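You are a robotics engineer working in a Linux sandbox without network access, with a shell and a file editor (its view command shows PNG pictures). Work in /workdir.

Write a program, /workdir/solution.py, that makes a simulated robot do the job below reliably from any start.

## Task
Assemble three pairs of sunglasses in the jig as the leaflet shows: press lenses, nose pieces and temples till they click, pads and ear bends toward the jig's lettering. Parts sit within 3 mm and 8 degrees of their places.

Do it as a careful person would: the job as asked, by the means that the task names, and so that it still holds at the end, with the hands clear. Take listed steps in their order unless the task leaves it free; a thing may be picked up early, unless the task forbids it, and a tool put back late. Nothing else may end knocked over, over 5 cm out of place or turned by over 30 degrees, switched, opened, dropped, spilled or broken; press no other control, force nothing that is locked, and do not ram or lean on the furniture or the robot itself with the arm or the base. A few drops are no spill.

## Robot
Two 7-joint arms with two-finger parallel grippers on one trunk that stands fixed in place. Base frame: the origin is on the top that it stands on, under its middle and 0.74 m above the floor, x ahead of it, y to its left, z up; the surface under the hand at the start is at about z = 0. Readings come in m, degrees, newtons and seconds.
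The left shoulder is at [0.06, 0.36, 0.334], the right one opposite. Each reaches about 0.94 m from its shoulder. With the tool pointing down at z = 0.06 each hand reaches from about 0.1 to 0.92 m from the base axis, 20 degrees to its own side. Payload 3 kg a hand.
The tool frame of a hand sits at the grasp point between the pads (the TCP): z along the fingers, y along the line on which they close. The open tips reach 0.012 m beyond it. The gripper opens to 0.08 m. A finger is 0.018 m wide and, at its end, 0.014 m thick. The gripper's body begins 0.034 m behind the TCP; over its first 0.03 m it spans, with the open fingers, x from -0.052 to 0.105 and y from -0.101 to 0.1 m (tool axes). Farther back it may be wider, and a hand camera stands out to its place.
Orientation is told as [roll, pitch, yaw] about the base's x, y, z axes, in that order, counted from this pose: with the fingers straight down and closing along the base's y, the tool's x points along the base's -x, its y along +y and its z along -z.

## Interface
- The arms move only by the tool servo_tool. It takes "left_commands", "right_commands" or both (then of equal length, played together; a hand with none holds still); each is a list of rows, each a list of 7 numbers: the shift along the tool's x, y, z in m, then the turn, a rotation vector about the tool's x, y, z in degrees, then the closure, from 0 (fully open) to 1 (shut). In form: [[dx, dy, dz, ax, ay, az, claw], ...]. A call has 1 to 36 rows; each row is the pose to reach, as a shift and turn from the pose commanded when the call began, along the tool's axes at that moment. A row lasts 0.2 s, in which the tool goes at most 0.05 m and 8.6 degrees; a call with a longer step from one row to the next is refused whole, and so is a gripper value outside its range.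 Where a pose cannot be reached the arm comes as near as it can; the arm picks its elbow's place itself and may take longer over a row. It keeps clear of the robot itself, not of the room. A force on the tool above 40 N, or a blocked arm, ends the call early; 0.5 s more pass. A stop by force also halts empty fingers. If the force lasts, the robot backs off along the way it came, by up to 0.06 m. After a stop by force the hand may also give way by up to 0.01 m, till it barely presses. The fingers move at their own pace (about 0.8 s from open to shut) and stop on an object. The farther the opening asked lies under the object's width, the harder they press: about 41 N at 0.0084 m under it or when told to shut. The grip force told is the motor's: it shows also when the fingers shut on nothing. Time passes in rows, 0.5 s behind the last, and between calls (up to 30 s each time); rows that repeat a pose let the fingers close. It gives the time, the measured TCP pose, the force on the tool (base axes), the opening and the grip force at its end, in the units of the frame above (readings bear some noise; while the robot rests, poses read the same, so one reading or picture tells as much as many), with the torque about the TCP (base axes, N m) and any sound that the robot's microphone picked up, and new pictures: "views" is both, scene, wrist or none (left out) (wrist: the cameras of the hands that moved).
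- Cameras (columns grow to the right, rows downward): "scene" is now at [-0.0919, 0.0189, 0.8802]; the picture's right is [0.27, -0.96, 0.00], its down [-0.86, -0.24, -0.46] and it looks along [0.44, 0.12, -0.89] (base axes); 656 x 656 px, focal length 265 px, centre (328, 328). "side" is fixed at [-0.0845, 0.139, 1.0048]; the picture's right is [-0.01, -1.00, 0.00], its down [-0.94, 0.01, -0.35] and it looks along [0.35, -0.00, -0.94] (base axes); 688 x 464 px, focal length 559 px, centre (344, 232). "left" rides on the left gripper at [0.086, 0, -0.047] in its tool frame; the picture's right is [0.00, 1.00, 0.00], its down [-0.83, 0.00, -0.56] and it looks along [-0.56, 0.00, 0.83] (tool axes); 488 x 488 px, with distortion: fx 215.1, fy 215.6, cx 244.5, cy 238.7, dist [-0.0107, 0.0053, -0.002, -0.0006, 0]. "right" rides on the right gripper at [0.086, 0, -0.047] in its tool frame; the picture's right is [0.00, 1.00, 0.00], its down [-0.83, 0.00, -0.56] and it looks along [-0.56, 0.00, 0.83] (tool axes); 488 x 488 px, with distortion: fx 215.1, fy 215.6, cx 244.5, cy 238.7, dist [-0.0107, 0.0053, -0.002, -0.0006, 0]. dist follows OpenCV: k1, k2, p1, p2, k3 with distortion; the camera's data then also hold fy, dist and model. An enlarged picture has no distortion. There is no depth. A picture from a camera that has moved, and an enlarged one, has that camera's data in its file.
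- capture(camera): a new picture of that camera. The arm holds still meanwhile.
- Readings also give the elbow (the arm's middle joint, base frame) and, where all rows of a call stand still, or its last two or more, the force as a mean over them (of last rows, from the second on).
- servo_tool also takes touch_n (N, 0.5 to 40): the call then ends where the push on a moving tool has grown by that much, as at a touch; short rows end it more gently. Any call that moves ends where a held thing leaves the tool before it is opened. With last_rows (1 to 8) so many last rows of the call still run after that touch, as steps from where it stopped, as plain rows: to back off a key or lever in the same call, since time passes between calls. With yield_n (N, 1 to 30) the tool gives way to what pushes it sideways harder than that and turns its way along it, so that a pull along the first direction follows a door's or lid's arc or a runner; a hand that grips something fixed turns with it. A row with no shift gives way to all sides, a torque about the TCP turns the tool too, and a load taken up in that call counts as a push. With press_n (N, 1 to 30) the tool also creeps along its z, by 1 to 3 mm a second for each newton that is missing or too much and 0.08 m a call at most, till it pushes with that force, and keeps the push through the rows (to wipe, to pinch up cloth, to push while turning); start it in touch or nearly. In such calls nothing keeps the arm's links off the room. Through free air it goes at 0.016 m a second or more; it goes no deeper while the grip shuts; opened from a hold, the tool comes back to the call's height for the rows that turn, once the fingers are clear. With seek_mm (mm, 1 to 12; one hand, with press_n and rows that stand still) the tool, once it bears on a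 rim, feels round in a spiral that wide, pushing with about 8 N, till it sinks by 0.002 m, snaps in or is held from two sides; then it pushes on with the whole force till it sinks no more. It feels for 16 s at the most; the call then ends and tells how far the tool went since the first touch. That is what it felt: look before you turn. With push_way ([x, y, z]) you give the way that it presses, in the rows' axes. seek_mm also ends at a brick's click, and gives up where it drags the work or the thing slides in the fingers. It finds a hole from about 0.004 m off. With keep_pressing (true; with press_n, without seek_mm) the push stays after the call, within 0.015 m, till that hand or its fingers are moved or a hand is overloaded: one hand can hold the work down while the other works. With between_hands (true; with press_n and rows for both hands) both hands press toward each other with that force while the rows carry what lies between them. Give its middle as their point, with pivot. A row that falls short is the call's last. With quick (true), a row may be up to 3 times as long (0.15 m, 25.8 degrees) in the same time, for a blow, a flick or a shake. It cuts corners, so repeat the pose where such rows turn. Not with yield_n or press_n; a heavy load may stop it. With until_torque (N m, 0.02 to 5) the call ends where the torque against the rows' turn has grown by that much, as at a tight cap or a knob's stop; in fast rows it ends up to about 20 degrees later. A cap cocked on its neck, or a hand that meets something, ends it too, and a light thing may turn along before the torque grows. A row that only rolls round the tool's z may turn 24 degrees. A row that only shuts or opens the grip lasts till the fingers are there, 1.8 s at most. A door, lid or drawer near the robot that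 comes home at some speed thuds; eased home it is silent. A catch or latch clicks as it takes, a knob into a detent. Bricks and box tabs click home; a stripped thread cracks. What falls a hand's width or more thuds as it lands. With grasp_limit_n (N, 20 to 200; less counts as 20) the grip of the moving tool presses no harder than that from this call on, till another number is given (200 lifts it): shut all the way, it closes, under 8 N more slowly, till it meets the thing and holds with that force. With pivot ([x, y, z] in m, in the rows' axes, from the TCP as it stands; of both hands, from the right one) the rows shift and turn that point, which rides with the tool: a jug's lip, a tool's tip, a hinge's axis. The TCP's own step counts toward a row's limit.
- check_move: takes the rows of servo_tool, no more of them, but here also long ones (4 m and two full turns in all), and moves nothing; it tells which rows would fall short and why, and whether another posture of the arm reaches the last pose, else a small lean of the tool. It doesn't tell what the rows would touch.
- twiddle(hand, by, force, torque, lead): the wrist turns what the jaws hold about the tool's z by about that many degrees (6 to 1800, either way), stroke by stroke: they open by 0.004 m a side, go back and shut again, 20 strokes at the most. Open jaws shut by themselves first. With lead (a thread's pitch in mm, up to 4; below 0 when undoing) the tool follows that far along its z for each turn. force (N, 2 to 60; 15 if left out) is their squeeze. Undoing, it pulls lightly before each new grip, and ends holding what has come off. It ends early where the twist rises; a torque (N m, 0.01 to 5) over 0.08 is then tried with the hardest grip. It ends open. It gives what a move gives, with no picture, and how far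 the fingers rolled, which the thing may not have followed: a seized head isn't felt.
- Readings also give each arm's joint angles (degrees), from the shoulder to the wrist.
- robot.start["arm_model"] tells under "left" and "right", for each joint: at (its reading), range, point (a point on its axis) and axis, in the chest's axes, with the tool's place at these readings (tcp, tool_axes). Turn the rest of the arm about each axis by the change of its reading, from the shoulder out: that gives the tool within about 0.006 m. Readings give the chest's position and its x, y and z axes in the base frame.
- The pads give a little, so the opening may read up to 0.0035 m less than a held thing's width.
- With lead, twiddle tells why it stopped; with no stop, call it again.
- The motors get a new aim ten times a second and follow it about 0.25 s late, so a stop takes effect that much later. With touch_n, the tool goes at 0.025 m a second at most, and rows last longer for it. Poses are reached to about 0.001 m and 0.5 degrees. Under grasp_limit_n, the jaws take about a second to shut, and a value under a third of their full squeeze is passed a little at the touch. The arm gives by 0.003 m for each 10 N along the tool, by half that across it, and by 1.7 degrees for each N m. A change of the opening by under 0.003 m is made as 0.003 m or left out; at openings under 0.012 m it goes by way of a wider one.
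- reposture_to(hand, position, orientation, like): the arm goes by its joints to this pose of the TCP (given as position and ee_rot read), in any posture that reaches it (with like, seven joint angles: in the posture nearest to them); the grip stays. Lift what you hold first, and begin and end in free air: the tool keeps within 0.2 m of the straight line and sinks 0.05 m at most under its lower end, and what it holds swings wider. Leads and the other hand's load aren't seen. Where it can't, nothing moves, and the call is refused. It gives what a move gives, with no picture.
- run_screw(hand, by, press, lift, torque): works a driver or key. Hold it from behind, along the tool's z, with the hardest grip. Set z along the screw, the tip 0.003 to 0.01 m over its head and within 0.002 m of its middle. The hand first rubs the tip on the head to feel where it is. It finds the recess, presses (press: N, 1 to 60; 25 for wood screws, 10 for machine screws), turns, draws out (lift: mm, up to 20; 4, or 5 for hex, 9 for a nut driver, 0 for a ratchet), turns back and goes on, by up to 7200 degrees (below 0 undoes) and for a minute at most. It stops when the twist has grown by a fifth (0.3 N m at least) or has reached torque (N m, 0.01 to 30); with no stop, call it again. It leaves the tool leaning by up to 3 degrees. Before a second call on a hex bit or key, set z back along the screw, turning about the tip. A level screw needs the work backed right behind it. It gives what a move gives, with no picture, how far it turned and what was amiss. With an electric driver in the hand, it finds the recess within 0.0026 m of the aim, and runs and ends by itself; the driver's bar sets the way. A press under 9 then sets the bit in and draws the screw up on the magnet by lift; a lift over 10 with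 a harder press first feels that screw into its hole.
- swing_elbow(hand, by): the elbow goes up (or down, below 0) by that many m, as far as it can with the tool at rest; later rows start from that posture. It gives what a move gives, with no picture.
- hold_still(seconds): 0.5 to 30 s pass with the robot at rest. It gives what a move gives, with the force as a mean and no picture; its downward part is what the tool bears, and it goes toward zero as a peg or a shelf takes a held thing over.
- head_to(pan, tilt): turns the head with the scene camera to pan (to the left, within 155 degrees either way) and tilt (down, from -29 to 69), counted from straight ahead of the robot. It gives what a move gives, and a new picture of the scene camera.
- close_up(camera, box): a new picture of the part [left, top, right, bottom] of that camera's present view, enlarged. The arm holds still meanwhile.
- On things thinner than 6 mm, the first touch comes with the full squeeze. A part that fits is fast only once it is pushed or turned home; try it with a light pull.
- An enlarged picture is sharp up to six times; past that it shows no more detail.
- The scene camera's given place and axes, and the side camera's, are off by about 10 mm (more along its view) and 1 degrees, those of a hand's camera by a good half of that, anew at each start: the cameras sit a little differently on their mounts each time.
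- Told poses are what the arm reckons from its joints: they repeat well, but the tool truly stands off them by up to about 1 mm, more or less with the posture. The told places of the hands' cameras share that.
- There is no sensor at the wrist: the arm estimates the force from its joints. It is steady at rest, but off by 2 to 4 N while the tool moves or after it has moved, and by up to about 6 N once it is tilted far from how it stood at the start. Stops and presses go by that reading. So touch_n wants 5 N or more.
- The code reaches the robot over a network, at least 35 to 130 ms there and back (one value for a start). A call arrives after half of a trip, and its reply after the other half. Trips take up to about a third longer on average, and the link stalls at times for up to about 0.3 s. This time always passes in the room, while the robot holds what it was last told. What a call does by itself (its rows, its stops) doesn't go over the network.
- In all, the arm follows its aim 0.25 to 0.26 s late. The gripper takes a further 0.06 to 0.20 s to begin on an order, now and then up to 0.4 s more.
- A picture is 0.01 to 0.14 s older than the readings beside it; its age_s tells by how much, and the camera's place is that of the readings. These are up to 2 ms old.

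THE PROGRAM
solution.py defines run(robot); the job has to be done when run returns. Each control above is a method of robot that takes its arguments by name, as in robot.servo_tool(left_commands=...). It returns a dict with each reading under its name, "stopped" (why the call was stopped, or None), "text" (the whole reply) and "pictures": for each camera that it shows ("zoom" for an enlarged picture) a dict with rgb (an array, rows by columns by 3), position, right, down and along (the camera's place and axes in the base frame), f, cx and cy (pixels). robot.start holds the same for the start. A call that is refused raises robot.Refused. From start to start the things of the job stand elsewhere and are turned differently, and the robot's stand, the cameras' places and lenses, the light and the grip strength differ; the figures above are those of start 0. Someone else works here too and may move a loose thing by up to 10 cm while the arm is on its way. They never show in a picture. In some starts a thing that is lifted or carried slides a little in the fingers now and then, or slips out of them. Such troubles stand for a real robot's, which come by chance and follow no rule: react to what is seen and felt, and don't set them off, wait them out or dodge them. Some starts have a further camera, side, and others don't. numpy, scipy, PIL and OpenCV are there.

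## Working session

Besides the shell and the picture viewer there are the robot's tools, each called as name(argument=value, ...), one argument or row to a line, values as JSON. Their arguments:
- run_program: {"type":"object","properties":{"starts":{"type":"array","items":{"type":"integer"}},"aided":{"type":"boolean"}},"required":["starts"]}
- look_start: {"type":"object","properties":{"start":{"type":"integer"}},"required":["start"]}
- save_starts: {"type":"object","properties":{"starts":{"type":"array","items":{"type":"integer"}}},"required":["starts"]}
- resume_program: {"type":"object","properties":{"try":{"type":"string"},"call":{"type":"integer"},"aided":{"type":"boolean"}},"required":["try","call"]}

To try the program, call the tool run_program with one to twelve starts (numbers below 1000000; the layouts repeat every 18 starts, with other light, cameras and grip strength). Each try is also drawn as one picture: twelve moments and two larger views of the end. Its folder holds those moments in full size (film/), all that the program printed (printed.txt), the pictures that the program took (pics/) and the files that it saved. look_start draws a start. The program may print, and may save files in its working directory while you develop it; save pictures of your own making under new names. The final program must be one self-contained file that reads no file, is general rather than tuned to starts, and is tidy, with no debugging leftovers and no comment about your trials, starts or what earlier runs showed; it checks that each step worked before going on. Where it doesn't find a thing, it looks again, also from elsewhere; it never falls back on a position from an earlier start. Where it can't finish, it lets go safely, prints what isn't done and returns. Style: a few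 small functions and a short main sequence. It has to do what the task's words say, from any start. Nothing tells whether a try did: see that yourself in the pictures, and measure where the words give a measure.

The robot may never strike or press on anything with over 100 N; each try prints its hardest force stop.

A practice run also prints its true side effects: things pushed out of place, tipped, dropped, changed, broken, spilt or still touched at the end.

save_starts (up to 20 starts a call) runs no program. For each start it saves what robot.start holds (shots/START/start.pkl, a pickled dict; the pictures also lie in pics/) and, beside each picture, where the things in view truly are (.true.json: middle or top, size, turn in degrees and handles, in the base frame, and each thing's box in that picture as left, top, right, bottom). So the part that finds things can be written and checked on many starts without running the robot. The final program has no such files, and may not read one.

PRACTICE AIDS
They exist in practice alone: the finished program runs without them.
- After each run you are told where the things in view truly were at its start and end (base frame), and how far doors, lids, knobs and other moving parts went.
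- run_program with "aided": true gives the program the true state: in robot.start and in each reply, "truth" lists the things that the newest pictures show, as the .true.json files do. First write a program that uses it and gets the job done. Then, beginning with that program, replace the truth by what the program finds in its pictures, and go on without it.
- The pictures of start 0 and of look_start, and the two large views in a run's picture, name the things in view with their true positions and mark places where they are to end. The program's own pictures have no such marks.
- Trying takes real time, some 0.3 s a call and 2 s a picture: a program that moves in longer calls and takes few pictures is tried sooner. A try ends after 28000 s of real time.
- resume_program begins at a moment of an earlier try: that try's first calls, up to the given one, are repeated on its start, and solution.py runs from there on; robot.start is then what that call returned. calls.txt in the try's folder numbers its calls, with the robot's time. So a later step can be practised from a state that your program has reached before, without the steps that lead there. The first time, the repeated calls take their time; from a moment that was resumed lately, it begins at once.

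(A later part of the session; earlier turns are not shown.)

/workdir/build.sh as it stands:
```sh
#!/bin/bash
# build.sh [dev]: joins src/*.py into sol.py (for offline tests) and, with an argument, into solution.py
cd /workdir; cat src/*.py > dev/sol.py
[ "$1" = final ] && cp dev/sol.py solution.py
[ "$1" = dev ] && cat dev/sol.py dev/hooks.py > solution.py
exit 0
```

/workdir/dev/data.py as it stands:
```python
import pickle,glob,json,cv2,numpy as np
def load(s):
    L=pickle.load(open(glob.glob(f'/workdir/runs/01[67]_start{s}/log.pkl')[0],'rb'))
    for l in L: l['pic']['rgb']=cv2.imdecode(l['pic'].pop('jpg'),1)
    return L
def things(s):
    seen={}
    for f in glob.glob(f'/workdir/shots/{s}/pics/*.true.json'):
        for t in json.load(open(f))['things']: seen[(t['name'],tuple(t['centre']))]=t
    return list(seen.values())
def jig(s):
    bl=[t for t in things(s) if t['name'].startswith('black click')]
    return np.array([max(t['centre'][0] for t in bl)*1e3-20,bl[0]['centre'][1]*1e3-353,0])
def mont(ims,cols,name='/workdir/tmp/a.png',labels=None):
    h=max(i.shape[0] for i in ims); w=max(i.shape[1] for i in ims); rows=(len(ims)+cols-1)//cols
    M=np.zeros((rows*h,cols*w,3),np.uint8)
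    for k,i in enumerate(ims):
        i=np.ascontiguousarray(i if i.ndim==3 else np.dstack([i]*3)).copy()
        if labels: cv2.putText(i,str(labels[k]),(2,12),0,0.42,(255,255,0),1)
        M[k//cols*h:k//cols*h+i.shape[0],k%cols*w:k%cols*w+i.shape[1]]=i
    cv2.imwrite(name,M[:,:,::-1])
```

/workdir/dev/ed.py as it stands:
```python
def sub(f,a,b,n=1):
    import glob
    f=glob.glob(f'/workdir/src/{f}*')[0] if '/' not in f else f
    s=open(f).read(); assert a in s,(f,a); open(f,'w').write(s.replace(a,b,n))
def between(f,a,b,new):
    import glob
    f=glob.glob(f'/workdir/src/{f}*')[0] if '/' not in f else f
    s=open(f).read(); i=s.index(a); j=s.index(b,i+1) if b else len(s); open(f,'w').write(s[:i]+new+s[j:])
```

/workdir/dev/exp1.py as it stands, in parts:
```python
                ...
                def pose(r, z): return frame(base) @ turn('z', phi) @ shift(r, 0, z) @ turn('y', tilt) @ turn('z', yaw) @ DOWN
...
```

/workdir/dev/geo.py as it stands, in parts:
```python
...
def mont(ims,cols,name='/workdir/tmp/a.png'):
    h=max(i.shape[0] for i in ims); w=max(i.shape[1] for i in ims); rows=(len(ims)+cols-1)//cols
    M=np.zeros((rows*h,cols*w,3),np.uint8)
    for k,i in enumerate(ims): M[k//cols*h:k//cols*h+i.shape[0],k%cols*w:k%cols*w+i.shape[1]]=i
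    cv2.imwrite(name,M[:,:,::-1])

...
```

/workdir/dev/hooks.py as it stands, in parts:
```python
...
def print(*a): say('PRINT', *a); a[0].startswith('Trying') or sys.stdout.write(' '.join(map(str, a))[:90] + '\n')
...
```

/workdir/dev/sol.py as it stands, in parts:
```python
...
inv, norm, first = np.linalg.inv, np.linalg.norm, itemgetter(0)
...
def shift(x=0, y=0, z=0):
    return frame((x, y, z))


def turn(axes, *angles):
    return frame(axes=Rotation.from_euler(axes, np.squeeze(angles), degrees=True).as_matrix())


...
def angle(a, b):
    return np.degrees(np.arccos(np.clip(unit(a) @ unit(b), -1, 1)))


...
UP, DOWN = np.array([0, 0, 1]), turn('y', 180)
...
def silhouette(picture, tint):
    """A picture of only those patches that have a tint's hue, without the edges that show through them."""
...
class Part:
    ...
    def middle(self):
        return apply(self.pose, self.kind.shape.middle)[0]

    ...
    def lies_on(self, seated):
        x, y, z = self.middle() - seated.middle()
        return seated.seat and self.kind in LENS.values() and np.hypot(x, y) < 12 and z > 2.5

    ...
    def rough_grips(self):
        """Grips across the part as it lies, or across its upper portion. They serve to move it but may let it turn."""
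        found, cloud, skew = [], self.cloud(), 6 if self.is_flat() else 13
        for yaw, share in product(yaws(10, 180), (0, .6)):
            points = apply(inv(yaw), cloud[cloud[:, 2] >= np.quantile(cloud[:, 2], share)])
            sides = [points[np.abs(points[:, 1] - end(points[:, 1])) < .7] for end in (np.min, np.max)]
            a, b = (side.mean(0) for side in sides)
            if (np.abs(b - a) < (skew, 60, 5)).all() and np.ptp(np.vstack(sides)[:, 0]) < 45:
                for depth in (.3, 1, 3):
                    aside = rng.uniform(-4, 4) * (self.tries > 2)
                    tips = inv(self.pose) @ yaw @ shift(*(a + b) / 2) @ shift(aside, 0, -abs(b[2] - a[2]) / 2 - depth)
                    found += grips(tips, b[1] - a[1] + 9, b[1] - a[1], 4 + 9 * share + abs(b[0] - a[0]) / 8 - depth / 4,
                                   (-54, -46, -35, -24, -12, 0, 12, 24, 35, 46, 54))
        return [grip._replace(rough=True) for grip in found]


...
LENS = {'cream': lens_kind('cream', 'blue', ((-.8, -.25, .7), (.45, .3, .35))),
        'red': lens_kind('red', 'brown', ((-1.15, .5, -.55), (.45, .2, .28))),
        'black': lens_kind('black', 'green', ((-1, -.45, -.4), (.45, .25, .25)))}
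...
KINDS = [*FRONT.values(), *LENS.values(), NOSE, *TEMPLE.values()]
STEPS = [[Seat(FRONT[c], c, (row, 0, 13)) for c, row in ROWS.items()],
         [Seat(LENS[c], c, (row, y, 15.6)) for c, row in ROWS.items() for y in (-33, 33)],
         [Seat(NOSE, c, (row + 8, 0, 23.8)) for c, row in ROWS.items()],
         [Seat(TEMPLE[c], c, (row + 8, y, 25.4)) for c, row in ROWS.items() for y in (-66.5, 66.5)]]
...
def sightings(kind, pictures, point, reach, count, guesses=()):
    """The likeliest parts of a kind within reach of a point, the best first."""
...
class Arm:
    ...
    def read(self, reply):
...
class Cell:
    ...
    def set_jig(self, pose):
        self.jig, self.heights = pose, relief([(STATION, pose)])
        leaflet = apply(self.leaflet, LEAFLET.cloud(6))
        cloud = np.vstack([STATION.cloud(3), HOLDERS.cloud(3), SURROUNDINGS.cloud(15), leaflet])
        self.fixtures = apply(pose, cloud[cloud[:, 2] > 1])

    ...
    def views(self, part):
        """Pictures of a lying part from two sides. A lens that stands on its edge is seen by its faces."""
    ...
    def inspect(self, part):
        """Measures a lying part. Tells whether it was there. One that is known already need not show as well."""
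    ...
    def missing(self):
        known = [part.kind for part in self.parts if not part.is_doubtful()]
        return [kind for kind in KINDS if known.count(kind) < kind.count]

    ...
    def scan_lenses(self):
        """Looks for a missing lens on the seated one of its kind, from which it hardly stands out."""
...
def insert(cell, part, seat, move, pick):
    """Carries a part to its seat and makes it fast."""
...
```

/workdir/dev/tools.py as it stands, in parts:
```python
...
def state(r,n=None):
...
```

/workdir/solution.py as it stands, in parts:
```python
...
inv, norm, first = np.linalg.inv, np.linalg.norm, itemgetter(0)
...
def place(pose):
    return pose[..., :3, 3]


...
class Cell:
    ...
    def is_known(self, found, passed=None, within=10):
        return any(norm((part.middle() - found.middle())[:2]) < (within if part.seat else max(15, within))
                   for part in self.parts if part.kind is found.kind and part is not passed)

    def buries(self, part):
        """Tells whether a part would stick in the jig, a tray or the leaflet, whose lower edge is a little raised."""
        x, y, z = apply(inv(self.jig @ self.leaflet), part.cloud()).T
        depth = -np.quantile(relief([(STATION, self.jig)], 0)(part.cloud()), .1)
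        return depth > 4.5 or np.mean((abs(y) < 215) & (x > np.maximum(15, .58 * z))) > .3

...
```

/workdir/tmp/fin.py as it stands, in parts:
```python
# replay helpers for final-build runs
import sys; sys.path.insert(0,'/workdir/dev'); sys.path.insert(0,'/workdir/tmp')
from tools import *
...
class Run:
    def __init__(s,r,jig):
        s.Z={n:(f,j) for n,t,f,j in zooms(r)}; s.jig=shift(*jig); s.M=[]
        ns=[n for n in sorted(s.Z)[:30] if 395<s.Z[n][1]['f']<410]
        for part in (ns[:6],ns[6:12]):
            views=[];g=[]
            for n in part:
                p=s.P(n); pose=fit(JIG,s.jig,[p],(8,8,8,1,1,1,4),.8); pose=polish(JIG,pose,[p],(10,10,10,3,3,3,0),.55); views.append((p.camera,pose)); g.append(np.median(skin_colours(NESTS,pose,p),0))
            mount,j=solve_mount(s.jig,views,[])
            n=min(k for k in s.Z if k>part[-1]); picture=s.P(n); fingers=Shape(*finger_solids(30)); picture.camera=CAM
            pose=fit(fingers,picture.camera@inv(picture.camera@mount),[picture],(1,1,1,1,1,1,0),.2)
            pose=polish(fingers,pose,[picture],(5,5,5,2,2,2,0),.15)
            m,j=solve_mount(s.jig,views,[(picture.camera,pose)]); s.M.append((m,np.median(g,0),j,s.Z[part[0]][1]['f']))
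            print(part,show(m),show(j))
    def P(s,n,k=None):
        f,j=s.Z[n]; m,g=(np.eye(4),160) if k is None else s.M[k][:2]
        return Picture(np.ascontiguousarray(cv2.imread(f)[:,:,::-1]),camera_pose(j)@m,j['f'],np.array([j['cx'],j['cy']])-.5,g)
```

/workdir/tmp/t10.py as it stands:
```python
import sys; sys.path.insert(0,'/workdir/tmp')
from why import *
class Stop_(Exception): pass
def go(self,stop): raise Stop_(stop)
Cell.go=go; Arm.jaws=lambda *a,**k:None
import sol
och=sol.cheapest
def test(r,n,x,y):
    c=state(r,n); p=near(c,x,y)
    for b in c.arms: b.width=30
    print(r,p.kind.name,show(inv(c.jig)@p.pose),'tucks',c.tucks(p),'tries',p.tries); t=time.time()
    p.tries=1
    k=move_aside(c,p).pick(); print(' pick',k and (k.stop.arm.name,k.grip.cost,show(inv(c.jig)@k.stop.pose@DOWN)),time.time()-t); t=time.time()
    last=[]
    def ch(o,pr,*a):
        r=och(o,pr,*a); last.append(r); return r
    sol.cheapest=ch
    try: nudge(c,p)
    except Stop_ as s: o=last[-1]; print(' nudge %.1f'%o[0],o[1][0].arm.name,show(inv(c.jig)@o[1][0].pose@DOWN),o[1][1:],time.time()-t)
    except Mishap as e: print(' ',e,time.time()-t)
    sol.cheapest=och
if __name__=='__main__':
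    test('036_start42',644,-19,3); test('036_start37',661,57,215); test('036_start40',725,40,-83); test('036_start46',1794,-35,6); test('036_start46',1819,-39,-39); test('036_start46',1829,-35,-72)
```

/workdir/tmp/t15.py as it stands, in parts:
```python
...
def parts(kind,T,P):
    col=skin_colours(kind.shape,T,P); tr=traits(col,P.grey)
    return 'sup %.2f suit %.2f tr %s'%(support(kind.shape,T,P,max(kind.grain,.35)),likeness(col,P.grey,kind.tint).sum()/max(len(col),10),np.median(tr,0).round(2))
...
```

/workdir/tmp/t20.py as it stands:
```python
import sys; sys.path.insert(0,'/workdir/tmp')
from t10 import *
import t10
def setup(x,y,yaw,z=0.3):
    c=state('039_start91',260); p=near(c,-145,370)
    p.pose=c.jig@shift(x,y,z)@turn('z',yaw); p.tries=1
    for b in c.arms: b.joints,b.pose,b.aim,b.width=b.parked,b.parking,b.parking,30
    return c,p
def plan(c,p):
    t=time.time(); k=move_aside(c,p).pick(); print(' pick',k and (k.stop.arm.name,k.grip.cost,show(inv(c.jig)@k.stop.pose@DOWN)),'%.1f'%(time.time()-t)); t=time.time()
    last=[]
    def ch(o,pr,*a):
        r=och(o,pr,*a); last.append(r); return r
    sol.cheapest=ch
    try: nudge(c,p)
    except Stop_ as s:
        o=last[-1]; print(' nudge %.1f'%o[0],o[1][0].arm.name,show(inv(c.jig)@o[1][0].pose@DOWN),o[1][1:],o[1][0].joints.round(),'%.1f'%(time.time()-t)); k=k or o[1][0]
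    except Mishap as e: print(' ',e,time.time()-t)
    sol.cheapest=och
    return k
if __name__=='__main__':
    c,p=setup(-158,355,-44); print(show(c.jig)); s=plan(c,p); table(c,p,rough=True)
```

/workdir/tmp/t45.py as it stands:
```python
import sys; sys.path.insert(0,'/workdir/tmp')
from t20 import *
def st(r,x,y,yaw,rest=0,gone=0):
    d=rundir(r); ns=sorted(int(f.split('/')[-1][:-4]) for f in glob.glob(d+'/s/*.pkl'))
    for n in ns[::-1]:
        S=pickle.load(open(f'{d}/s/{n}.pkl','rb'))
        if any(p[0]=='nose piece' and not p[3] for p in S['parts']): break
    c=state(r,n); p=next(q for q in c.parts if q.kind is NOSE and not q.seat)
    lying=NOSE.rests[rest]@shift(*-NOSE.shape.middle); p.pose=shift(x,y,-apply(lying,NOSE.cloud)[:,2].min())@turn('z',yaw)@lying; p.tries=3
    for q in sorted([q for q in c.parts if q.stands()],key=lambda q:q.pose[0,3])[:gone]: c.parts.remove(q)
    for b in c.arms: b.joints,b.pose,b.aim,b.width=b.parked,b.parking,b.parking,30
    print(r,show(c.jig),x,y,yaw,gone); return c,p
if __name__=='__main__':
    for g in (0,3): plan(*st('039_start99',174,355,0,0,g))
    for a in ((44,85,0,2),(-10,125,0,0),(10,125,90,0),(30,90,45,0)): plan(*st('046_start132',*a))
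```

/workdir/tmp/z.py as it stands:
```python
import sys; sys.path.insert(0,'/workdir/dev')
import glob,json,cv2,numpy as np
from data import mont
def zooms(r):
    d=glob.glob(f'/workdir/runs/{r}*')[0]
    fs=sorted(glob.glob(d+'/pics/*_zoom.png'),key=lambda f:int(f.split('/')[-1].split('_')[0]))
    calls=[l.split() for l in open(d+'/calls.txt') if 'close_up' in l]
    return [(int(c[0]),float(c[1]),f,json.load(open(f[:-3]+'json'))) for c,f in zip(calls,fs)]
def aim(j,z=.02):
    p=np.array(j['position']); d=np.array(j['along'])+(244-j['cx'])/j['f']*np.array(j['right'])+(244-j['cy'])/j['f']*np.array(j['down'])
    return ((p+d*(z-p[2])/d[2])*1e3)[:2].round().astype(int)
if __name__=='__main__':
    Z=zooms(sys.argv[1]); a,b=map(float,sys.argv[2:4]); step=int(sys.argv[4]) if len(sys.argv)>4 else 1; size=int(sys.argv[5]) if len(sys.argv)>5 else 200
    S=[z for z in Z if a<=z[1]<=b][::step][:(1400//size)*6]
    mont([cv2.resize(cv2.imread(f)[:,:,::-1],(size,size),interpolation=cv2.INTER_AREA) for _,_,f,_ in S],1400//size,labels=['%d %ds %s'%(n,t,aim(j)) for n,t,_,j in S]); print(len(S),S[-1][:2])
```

```bash
cd /workdir/tmp; sleep 45; cat t45.out; python z.py 053_start149 2300 4900 6 170
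```

```text
039_start99 [315.6 -80.2   0.3] [ 0.   0.  -0.1] 174 355 0 0
 pick None 2.3
039_start99 [315.6 -80.2   0.3] [ 0.   0.  -0.1] 174 355 0 3
 pick None 2.1
 nudge 28.7 right [-131.5  437.7   23.5] [  0.  -30.  150.1] (array([37.59, 13.68,  0.  ]), 4) [ 42.  54.  41.  90.  -5.  39. -79.] 1.7
046_start132 [314.4 170.    0.6] [ 0.   0.  -0.3] 44 85 0 0
 pick None 5.6
 nudge 28.8 left [-251.3  -98.    24.1] [   0.   -30.  -149.7] (array([-19.15,  16.07,   0.  ]), 0) [  11.   16.   41.  158. -125.  -24.   28.] 60.9
046_start132 [314.4 170.    0.6] [ 0.   0.  -0.3] -10 125 0 0
48 (1977, 4072.7)
```

View /workdir/tmp/a.png

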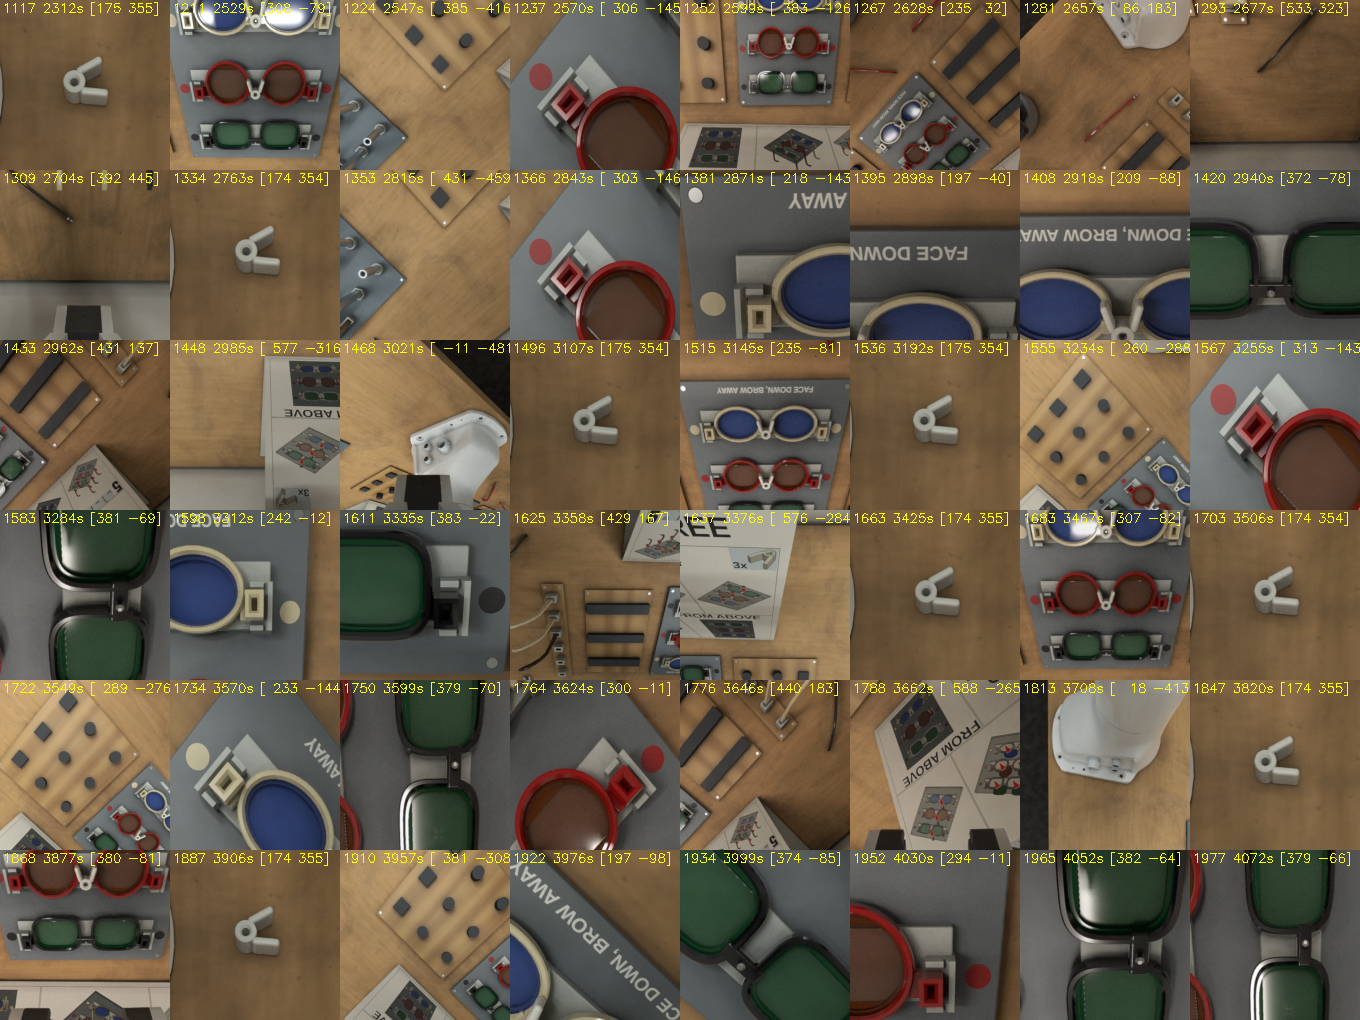

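```bash
cd /workdir/tmp; sleep 30; cat t45.out; grep -n "" ../runs/053_start149/calls.txt | head -0; python z.py 053_start149 1000 1700 1 170 >/dev/null; cp a.png b.png; python - <<'EOF'
from z import *
for n,t,f,j in zooms('053_start149'):
    a=aim(j)
    if abs(a[0]-450)<40 and abs(a[1]+217)<40: print(n,t,a,round(j['f']))
EOF
```

```text
039_start99 [315.6 -80.2   0.3] [ 0.   0.  -0.1] 174 355 0 0
 pick None 2.3
039_start99 [315.6 -80.2   0.3] [ 0.   0.  -0.1] 174 355 0 3
 pick None 2.1
 nudge 28.7 right [-131.5  437.7   23.5] [  0.  -30.  150.1] (array([37.59, 13.68,  0.  ]), 4) [ 42.  54.  41.  90.  -5.  39. -79.] 1.7
046_start132 [314.4 170.    0.6] [ 0.   0.  -0.3] 44 85 0 0
 pick None 5.6
 nudge 28.8 left [-251.3  -98.    24.1] [   0.   -30.  -149.7] (array([-19.15,  16.07,   0.  ]), 0) [  11.   16.   41.  158. -125.  -24.   28.] 60.9
046_start132 [314.4 170.    0.6] [ 0.   0.  -0.3] -10 125 0 0
 pick ('left', np.float64(3.8641511885210353), '[-324.1  -43.5   14.2] [  0.  -24.  -89.7]') 12.9
727 1488.4 [ 450 -217] 1127
733 1498.5 [ 430 -211] 1232
736 1518.8 [ 426 -214] 978
746 1536.2 [ 431 -212] 1127
748 1538.3 [ 425 -194] 1232
754 1549.0 [ 463 -238] 1222
756 1551.3 [ 462 -224] 1232
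```

```bash
cd /workdir; pkill -f t45.py; ls -d runs/04[3-9]*_start* runs/05[013]*_start* | wc -l; cat runs/04[3-9]*_start*/printed.txt runs/05[013]*_start*/printed.txt | grep "Trying again" | sort | uniq -c | sort -rn | head -40; grep -l "missed a nose" runs/04[3-9]*_start*/printed.txt runs/05*_start*/printed.txt; sed -n 718,736p runs/053_start149/calls.txt; cd tmp; python z.py 053_start149 1380 1500 1 280
```

```text
63
     34 Trying again: a red temple cannot be moved from where it lies.
     32 Trying again: a nose piece cannot be moved from where it lies.
     23 Trying again: the left arm found no way.
     22 Trying again: a cream front cannot be moved from where it lies.
     19 Trying again: a nose piece does not lie on its seat.
     12 Trying again: a nose piece does not go down.
     11 Trying again: the fingers missed a nose piece.
     10 Trying again: a nose piece did not click.
      6 Trying again: the fingers missed a green lens.
      6 Trying again: a blue lens slipped out of the fingers.
      5 Trying again: a red temple slipped out of the fingers.
      5 Trying again: a nose piece is no longer where it was.
      5 Trying again: a green lens slipped out of the fingers.
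      5 Trying again: a green lens cannot be moved from where it lies.
      4 Trying again: the fingers missed a cream front.
      4 Trying again: the fingers missed a blue lens.
      4 Trying again: a green lens was not found.
      4 Trying again: a green lens is no longer where it was.
      4 Trying again: a brown lens slipped out of the fingers.
      4 Trying again: a blue lens cannot be set down as it is held.
      4 Trying again: a black front slipped out of the fingers.
      4 Trying again: a black front does not go down.
      3 Trying again: the fingers missed a black front.
      3 Trying again: a nose piece was not found.
      3 Trying again: a nose piece slipped out of the fingers.
      3 Trying again: a blue lens is no longer where it was.
      3 Trying again: a blue lens cannot be moved from where it lies.
      3 Trying again: a black front is no longer where it was.
      2 Trying again: the right arm found no way.
      2 Trying again: the fingers missed a red front.
      2 Trying again: a red front is no longer where it was.
      2 Trying again: a cream front is no longer where it was.
      2 Trying again: a brown lens cannot be set down as it is held.
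      2 Trying again: a brown lens cannot be moved from where it lies.
      2 Trying again: a blue lens does not go down.
      2 Trying again: a black front cannot be moved from where it lies.
      1 Trying again: a red temple has turned in the fingers.
      1 Trying again: a red temple does not go down.
      1 Trying again: a red front slipped out of the fingers.
      1 Trying again: a green lens does not lie on its seat.
runs/043_start106/printed.txt
runs/043_start107/printed.txt
runs/043_start112/printed.txt
runs/043_start114/printed.txt
runs/051_start130/printed.txt
runs/053_start142/printed.txt
runs/053_start146/printed.txt
runs/053_start148/printed.txt
runs/053_start149/printed.txt
718 1472.6 s servo_tool
719 1475.1 s servo_tool
720 1479.0 s servo_tool
721 1480.4 s servo_tool
722 1481.8 s servo_tool
723 1483.3 s servo_tool
724 1484.5 s servo_tool
725 1486.5 s servo_tool
726 1488.2 s reposture_to
727 1488.4 s close_up
728 1490.3 s reposture_to
729 1492.0 s reposture_to
730 1493.8 s reposture_to
731 1495.8 s reposture_to
732 1498.3 s reposture_to
733 1498.5 s close_up
734 1517.2 s reposture_to
735 1518.7 s servo_tool
736 1518.8 s close_up
10 (733, 1498.5)
```

View /workdir/tmp/a.png

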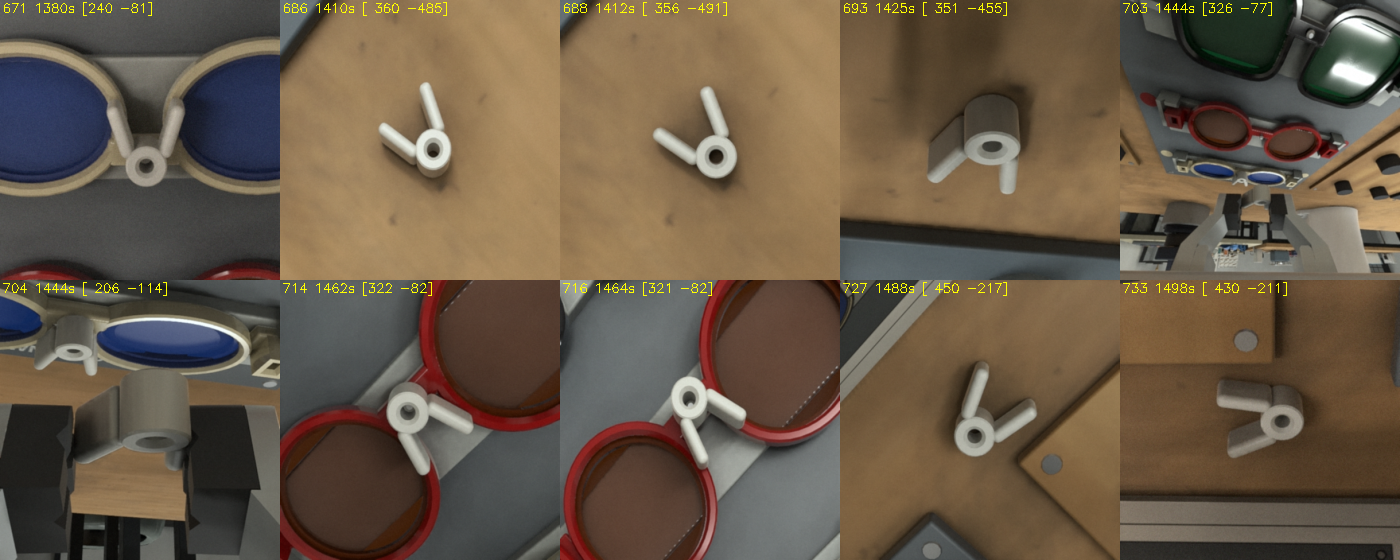

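```bash
cd /workdir; for s in 142 146 148; do echo == $s; cat runs/053_start$s/printed.txt; done; cat runs/051_start130/printed.txt; sed -n 733,746p runs/053_start149/calls.txt; cd tmp; python z.py 053_start149 1497 1552 1 280; ls ../runs/053_start149/ ; ls ../runs/053_start149/pics | head -3
```

```text
== 142
Trying again: a black front is no longer where it was.
Trying again: the fingers missed a blue lens.
Trying again: a blue lens is no longer where it was.
Trying again: the fingers missed a nose piece.
Trying again: a nose piece did not click.
All parts are on their seats.
== 146
Trying again: the fingers missed a nose piece.
Trying again: the fingers missed a nose piece.
Trying again: a green lens slipped out of the fingers.
Trying again: the fingers missed a green lens.
Trying again: a green lens cannot be moved from where it lies.
Trying again: a black front has left its nest.
Trying again: a black front does not lie on its seat.
All parts are on their seats.
== 148
Trying again: the fingers missed a nose piece.
Trying again: a nose piece slipped out of the fingers.
Trying again: a nose piece did not click.
Trying again: a red temple slipped out of the fingers.
Trying again: a red temple does not go down.
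Trying again: the left arm found no way.
All parts are on their seats.
Trying again: the fingers missed a nose piece.
Trying again: the fingers missed a nose piece.
Trying again: a brown lens slipped out of the fingers.
Trying again: a nose piece does not lie on its seat.
Trying again: a nose piece does not lie on its seat.
Trying again: a red temple slipped out of the fingers.
Trying again: a red temple cannot be moved from where it lies.
All parts are on their seats.
733 1498.5 s close_up
734 1517.2 s reposture_to
735 1518.7 s servo_tool
736 1518.8 s close_up
737 1520.2 s servo_tool
738 1522.2 s servo_tool
739 1526.0 s servo_tool
740 1529.0 s servo_tool
741 1530.4 s servo_tool
742 1531.6 s servo_tool
743 1533.5 s servo_tool
744 1534.9 s servo_tool
745 1536.1 s reposture_to
746 1536.2 s close_up
7 (756, 1551.3)
calls.txt
film
film.png
pics
printed.txt
solution.py
000_left.json
000_left.png
000_right.json
```

View /workdir/tmp/a.png

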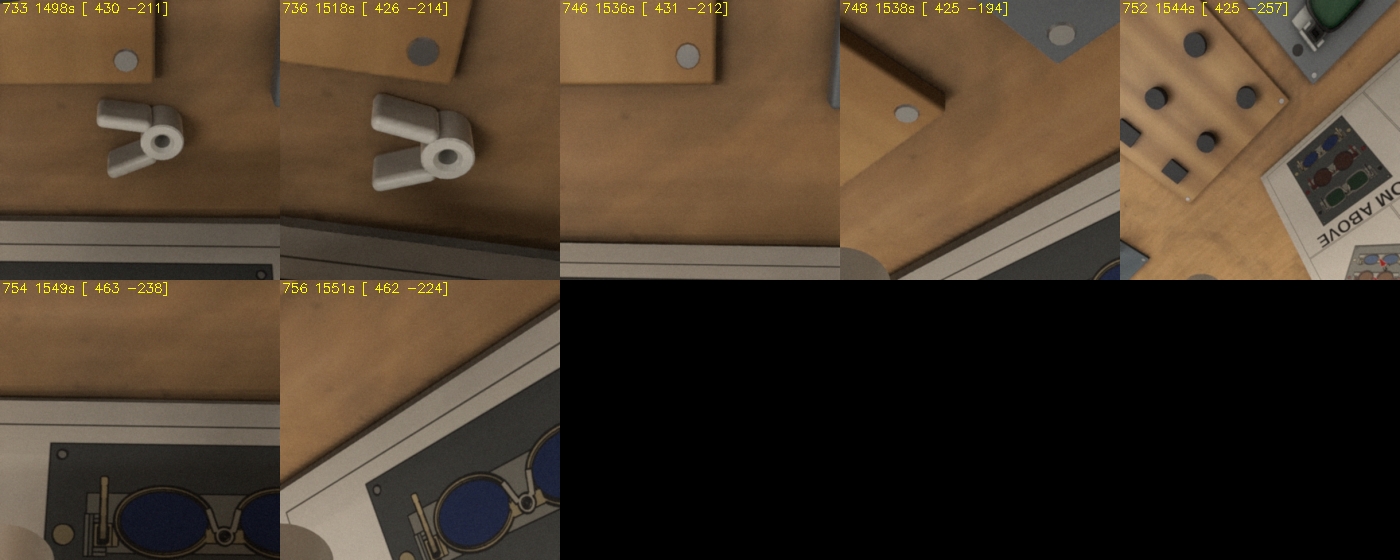

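```bash
cd /workdir/tmp; cat > t48.py <<'EOF'
from z import *
import os
ims=[];lab=[]
for d in sorted(glob.glob('/workdir/runs/05[13]_start*')):
    r=os.path.basename(d)
    if 'missed a nose' not in open(d+'/printed.txt').read(): continue
    Z=zooms(r); C=[l.split()[-1] for l in open(d+'/calls.txt')]
    for a,b in zip(Z,Z[1:]):
        seg=C[a[0]:b[0]-1]
        k=0
        while k<len(seg) and seg[k]=='servo_tool': k+=1
        if 5<=k<=9 and 1100<b[3]['f']<1260 and a[3]['f']>800 and np.linalg.norm(aim(a[3])-aim(b[3]))<25 and a[3]['position'][2]<.16:
            for z in (a,b):
                ims.append(cv2.resize(cv2.imread(z[2])[:,:,::-1],(233,233),interpolation=cv2.INTER_AREA))
                tilt=np.degrees(np.arccos(np.clip(-(np.array(z[3]['along'])*.83-.56*np.array(z[3]['down']))[2],-1,1)))
                lab.append('%s %d k%d t%d %s'%(r[-3:],z[0],k,tilt,aim(z[3])))
mont(ims[:36],6,labels=lab[:36]); print(len(ims))
EOF
python t48.py; sed -n '/def nose_shape/,/^def /p' ../src/20_shapes.py
```

```text
14
def nose_shape():
    """The middle of its hub at the origin, pads toward -x."""
    hub = lathe(0, 0, [(5.5, -4.8), (5.5, 4.8), (3.2, 4.8), (2, 3.6), (2, -3.6), (3.2, -4.8), (5.5, -4.8)])
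    pad = [(-4.8, .6), (-4.2, 0), (4.2, 0), (4.8, .6)]
    return Shape(hub, *[apply(turn('z', -17.6 * side),
                              solid([oval(-10.2, 3.6 * side, z, 7.1 - cut, 1.72 - cut, 8, 0, 16) for z, cut in pad]))
                        for side in (-1, 1)])


def temple_shape():
```

View /workdir/tmp/a.png

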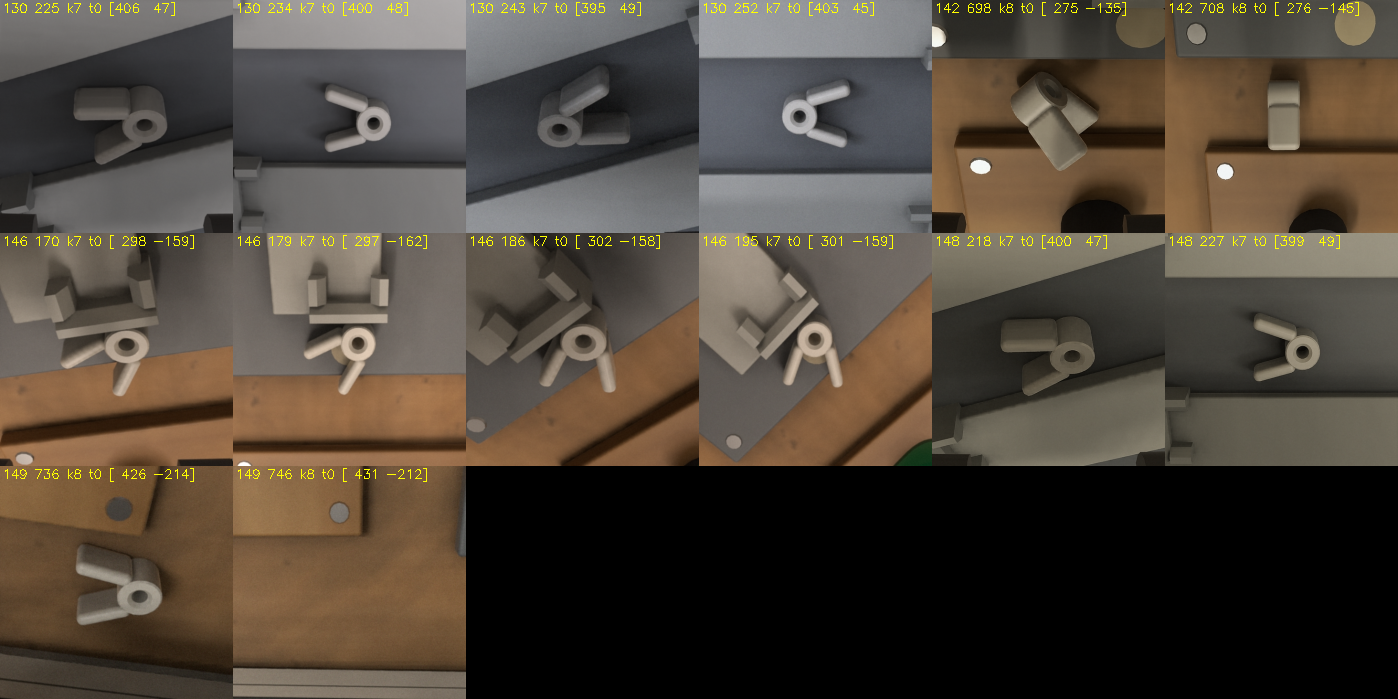

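```bash
cd /workdir; cat > tmp/e55.py <<'EOF'
import sys; sys.path.insert(0,'/workdir/dev')
from ed import *
sub('40','''            if (np.abs(b - a) < (skew, 60, 5)).all() and np.ptp(np.vstack(sides)[:, 0]) < 45:
''','''            on_pads = all(np.abs(side[:, 0] - (a[0] + b[0]) / 2).min() < 6.5 for side in sides)
            if on_pads and (np.abs(b - a) < (skew, 60, 5)).all() and np.ptp(np.vstack(sides)[:, 0]) < 45:
''')
EOF
cat > tmp/t49.py <<'EOF'
import sys; sys.path.insert(0,'/workdir/dev'); sys.path.insert(0,'/workdir/tmp')
import sol, solution_053 as old
import numpy as np
for k in (0,3,5,6,7):
    out=[]
    for rest in range(2):
      for yaw in (0,1,3,5,7,22):
        n=[]
        for m in (old,sol):
            K=m.KINDS[k]; n.append(len(m.Part(K,m.turn('z',yaw)@K.rests[rest*(2 if k==6 else 1)],0).rough_grips())//66)
        out.append(tuple(n))
    print(sol.KINDS[k].name,out)
EOF
python tmp/e55.py && ./build.sh && python tmp/t49.py; cat > tmp/t50.py <<'EOF'
import sys; sys.path.insert(0,'/workdir/tmp')
from fin import *
from t20 import state, rundir
import pickle,glob,time
R=Run('053_start144',(365,20))
c=state('046_start119'); c.set_jig(R.M[1][2]); kind=LENS['black']
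seat=STEPS[1][4]; f=Part(kind,c.jig@shift(*seat.place),1); f.seat=seat
c.parts=[p for p in c.parts if p.kind is not kind]+[f]
print([k.name for k in c.missing()], f.middle())
c.views=lambda part:[R.P(574,1),R.P(577,1)]
c.scan_lenses(); print([(p.middle().round(1),round(p.merit,2),bool(p.seat)) for p in c.parts if p.kind is kind])
p=c.parts[-1]; print(c.inspect(p),p.middle().round(1))
EOF
cd tmp; timeout 200 python -u t50.py
```

```text
cream front [(0, 0), (0, 0), (0, 0), (0, 0), (0, 0), (0, 0), (0, 0), (0, 0), (0, 0), (0, 0), (0, 0), (0, 0)]
blue lens [(11, 11), (10, 10), (10, 10), (10, 10), (11, 11), (8, 8), (13, 13), (13, 13), (14, 14), (14, 14), (13, 13), (14, 14)]
green lens [(16, 16), (14, 14), (12, 12), (12, 12), (12, 12), (13, 13), (18, 18), (16, 16), (11, 11), (12, 12), (11, 11), (12, 12)]
nose piece [(36, 34), (36, 34), (36, 36), (36, 36), (36, 36), (36, 36), (13, 13), (13, 13), (13, 13), (13, 13), (13, 13), (13, 13)]
cream temple [(0, 0), (0, 0), (0, 0), (0, 0), (0, 0), (0, 0), (0, 0), (0, 0), (0, 0), (0, 0), (0, 0), (0, 0)]
[19, 22, 25, 27, 29, 32] [ 2.6 -3.8 -4. ] [-0.2  0.1  0.2] [364.6  20.1   0.7] [ 0.   0.  -0.2]
[36, 44, 47, 50, 52, 54] [ 3.8 -2.7 15.3] [-0.5 -0.7  1.9] [365.2  20.2   1.6] [ 0.   0.  -2.1]
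['green lens'] [435.97 -15.49  17.26]
[(array([436. , -15.5,  17.3]), 1, True)]
True [432.9 -11.6  18.7]
```

```bash
cd /workdir/tmp; python - <<'EOF'
from z import *
for n,t,f,j in zooms('053_start144')[:22]: print(n,round(j['f']),aim(j),np.round(j['position'],2))
EOF
```

```text
13 214 [447 102] [0.43 0.1  0.56]
15 214 [449 -98] [ 0.43 -0.1   0.56]
19 402 [354  18] [0.2  0.02 0.24]
22 401 [369  30] [0.37 0.18 0.24]
25 402 [381  17] [0.53 0.02 0.24]
27 402 [382   1] [ 0.52 -0.14  0.19]
29 402 [367  -6] [ 0.37 -0.2   0.19]
32 402 [383  33] [0.52 0.17 0.19]
36 401 [358   8] [ 0.25 -0.1   0.24]
38 633 [529 184] [ 0.25 -0.1   0.24]
44 402 [352  20] [0.2  0.02 0.24]
47 402 [365   7] [ 0.36 -0.14  0.24]
50 402 [378  20] [0.53 0.02 0.24]
52 402 [381  36] [0.52 0.17 0.19]
54 401 [364  43] [0.36 0.24 0.19]
57 401 [381   4] [ 0.52 -0.13  0.19]
59 629 [ 33 354] [ 0.52 -0.13  0.19]
63 519 [367 406] [0.37 0.18 0.36]
68 517 [333 335] [0.49 0.49 0.34]
71 559 [ 163 -353] [ 0.31 -0.21  0.33]
73 516 [ 311 -354] [ 0.39 -0.28  0.38]
77 513 [ 459 -357] [ 0.46 -0.36  0.41]
```

```bash
cd /workdir/tmp; sed -i 's/for part in (ns\[:6\],ns\[6:12\]):/for part in (ns[:len(ns)-6],ns[-6:]):/' fin.py; cat > t50.py <<'EOF'
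import sys; sys.path.insert(0,'/workdir/tmp')
from fin import *
from t20 import state, rundir
import pickle,glob,time
R=Run('053_start144',(365,20))
for a,b in ((574,577),(674,679),(893,896),(878,883)):
    c=state('046_start119'); c.set_jig(R.M[1][2]); kind=LENS['black']
    seat=STEPS[1][4]; f=Part(kind,c.jig@shift(*seat.place),1); f.seat=seat
    c.parts=[p for p in c.parts if p.kind is not kind]+[f]
    c.views=lambda part:[R.P(a,1),R.P(b,1)]
    c.scan_lenses(); print(a,[(p.middle().round(1),round(p.merit,2),bool(p.seat)) for p in c.parts if p.kind is kind])
    pics=c.views(0); pics+=[silhouette(p,kind.tint) for p in pics]
    print([(round(float(q.merit),2),*(q.middle()-f.middle()).round(1).tolist(),int(angle(q.pose[:3,2],UP))) for q in sightings(kind,pics,f.middle(),20,1,[shift(z=4)@f.pose])[:6]])
EOF
timeout 200 python -u t50.py
```

```text
[19, 22, 25, 27, 29, 32, 36] [ 2.6 -4.6 -3.8] [-0.3  0.1  0. ] [364.8  20.    0.6] [ 0.  0. -0.]
[44, 47, 50, 52, 54, 57] [-1.6 -1.2 17.2] [-0.   0.4  0.1] [364.9  20.    0. ] [0.  0.  0.1]
574 [(array([437. , -12.9,  15.7]), 1, True), (array([431.5, -13.3,  19.4]), np.float64(0.32), False)]
[(0.32, -5.5, -0.4, 3.7, 3), (0.31, -5.5, -0.4, 3.7, 3), (0.31, -5.5, -0.4, 3.7, 3), (0.31, -5.5, -0.4, 3.7, 3), (0.31, -5.5, -0.4, 3.7, 3), (0.29, -5.4, -0.4, 3.6, 4)]
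674 [(array([437. , -12.9,  15.7]), 1, True), (array([438.4, -13.3,  19.1]), np.float64(0.24), False)]
[(0.24, 1.4, -0.5, 3.3, 3), (0.24, 1.4, -0.5, 3.5, 3), (0.24, 1.5, -0.7, 2.9, 2), (0.23, 1.4, -0.5, 3.4, 2), (0.23, 1.5, -0.5, 3.7, 1), (0.23, 1.4, -0.5, 3.5, 1)]
893 [(array([437. , -12.9,  15.7]), 1, True)]
[(0.13, 6.2, -3.0, 0.7, 14), (0.12, 6.6, -3.1, 0.2, 13), (0.12, -4.8, -8.8, -6.2, 41), (0.11, -5.2, -0.5, 5.2, 43), (0.11, -5.0, -0.7, 6.7, 41), (0.11, -4.8, -8.8, -6.3, 41)]
878 [(array([437. , -12.9,  15.7]), 1, True)]
[(0.2, 2.3, -2.1, -6.1, 26), (0.2, -4.8, -0.7, 6.1, 4), (0.2, 0.8, -1.3, -4.2, 8), (0.2, 0.8, -1.3, -4.2, 8), (0.2, 0.9, -1.3, -4.2, 8), (0.19, 1.0, -2.4, -1.7, 1)]
```

```bash
cd /workdir; cat > tmp/e56.py <<'EOF'
import sys; sys.path.insert(0,'/workdir/dev')
from ed import *
between('70','''    def inspect(self, part):''','''        if found:
            part.pose, part.merit''','''    def examine(self, part):
        """What close views show where a part is thought to lie, the best sighting first."""
        kind, middle, pictures = part.kind, part.middle(), self.views(part)
        if kind in LENS.values() and norm(middle - place(self.jig)) < 150:
            pictures += [silhouette(picture, kind.tint) for picture in pictures]
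        return sightings(kind, pictures, middle, 20, 1, [part.pose])

    def inspect(self, part):
        """Measures a lying part. Tells whether it was there. One that is known already need not show as well."""
        needed = part.kind.sure * (.7 if part in self.parts else 1)
        found = [new for new in self.examine(part)
                 if new.merit > needed and not self.is_known(new, part) and not self.buries(new)]
''')
between('70','''            self.parts.append(part := Part(seated.kind''','''
    def search(''','''            with suppress(Mishap):
                best = self.examine(Part(seated.kind, shift(z=4) @ seated.pose, 0))[:1]
                self.parts += [part for part in best if part.merit > .7 * part.kind.sure and part.lies_on(seated)]
''')
EOF
python tmp/e56.py && ./build.sh final && diff tmp/solution_053.py solution.py; awk 'length>120' solution.py; python -c "import solution" && cd tmp && sed -i 's/for a,b in ((574,577),(674,679),(893,896),(878,883)):/for a,b in ((574,577),):/; s/^    pics=c.views(0).*/    p=c.parts[-1]; print(c.inspect(p), p.middle().round(1), c.missing())/; $d' t50.py && timeout 200 python -u t50.py
```

```text
576a577,580
>     def lies_on(self, seated):
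>         x, y, z = self.middle() - seated.middle()
>         return seated.seat and self.kind in LENS.values() and np.hypot(x, y) < 12 and z > 2.5
> 
594c598,599
<             if (np.abs(b - a) < (skew, 60, 5)).all() and np.ptp(np.vstack(sides)[:, 0]) < 45:
---
>             on_pads = all(np.abs(side[:, 0] - (a[0] + b[0]) / 2).min() < 6.5 for side in sides)
>             if on_pads and (np.abs(b - a) < (skew, 60, 5)).all() and np.ptp(np.vstack(sides)[:, 0]) < 45:
1296a1302
>         """Tells whether a sighting is that of a known part. Only its height tells a lens from the one it lies on."""
1298c1304,1305
<                    for part in self.parts if part.kind is found.kind and part is not passed)
---
>                    for part in self.parts if part.kind is found.kind and part is not passed
>                    and not (passed in self.parts and passed.lies_on(part) and found.lies_on(part)))
1315,1316c1322,1323
<     def inspect(self, part):
<         """Measures a lying part. Tells whether it was there. One that is known already need not show as well."""
---
>     def examine(self, part):
>         """What close views show where a part is thought to lie, the best sighting first."""
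1318d1324
<         needed = kind.sure * (.7 if part in self.parts else 1)
1321,1322c1327,1333
<         found = sightings(kind, pictures, middle, 20, 1, [part.pose])
<         found = [new for new in found if new.merit > needed and not self.is_known(new, part) and not self.buries(new)]
---
>         return sightings(kind, pictures, middle, 20, 1, [part.pose])
> 
>     def inspect(self, part):
>         """Measures a lying part. Tells whether it was there. One that is known already need not show as well."""
>         needed = part.kind.sure * (.7 if part in self.parts else 1)
>         found = [new for new in self.examine(part)
>                  if new.merit > needed and not self.is_known(new, part) and not self.buries(new)]
1352a1364,1370
>     def scan_lenses(self):
>         """Looks for a missing lens on the seated one of its kind, from which it hardly stands out."""
>         for seated in [part for part in self.parts if part.seat and part.kind in {*LENS.values()} & {*self.missing()}]:
>             with suppress(Mishap):
>                 best = self.examine(Part(seated.kind, shift(z=4) @ seated.pose, 0))[:1]
>                 self.parts += [part for part in best if part.merit > .7 * part.kind.sure and part.lies_on(seated)]
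> 
1357c1375
<         spots = apply(self.jig @ shift(*rng.uniform(-stray, stray, 2)), SPOTS)
---
>         spots = np.maximum(apply(self.jig @ shift(*rng.uniform(-stray, stray, 2)), SPOTS), (25, -np.inf, 0))
1359c1377
<             if self.missing() and spot[0] > 0:
---
>             if self.missing():
1361a1380
>         self.scan_lenses()
[19, 22, 25, 27, 29, 32, 36] [ 2.6 -4.6 -3.8] [-0.3  0.1  0. ] [364.8  20.    0.6] [ 0.  0. -0.]
[44, 47, 50, 52, 54, 57] [-1.6 -1.2 17.2] [-0.   0.4  0.1] [364.9  20.    0. ] [0.  0.  0.1]
574 [(array([437. , -12.9,  15.7]), 1, True), (array([431.5, -13.3,  19.4]), np.float64(0.32), False)]
True [431.5 -13.3  19.4] []
```

```bash
cd /workdir; cp solution.py tmp/solution_054.py; cp -r src tmp/src_054; rm -rf __pycache__
```

```text
(no output)
```

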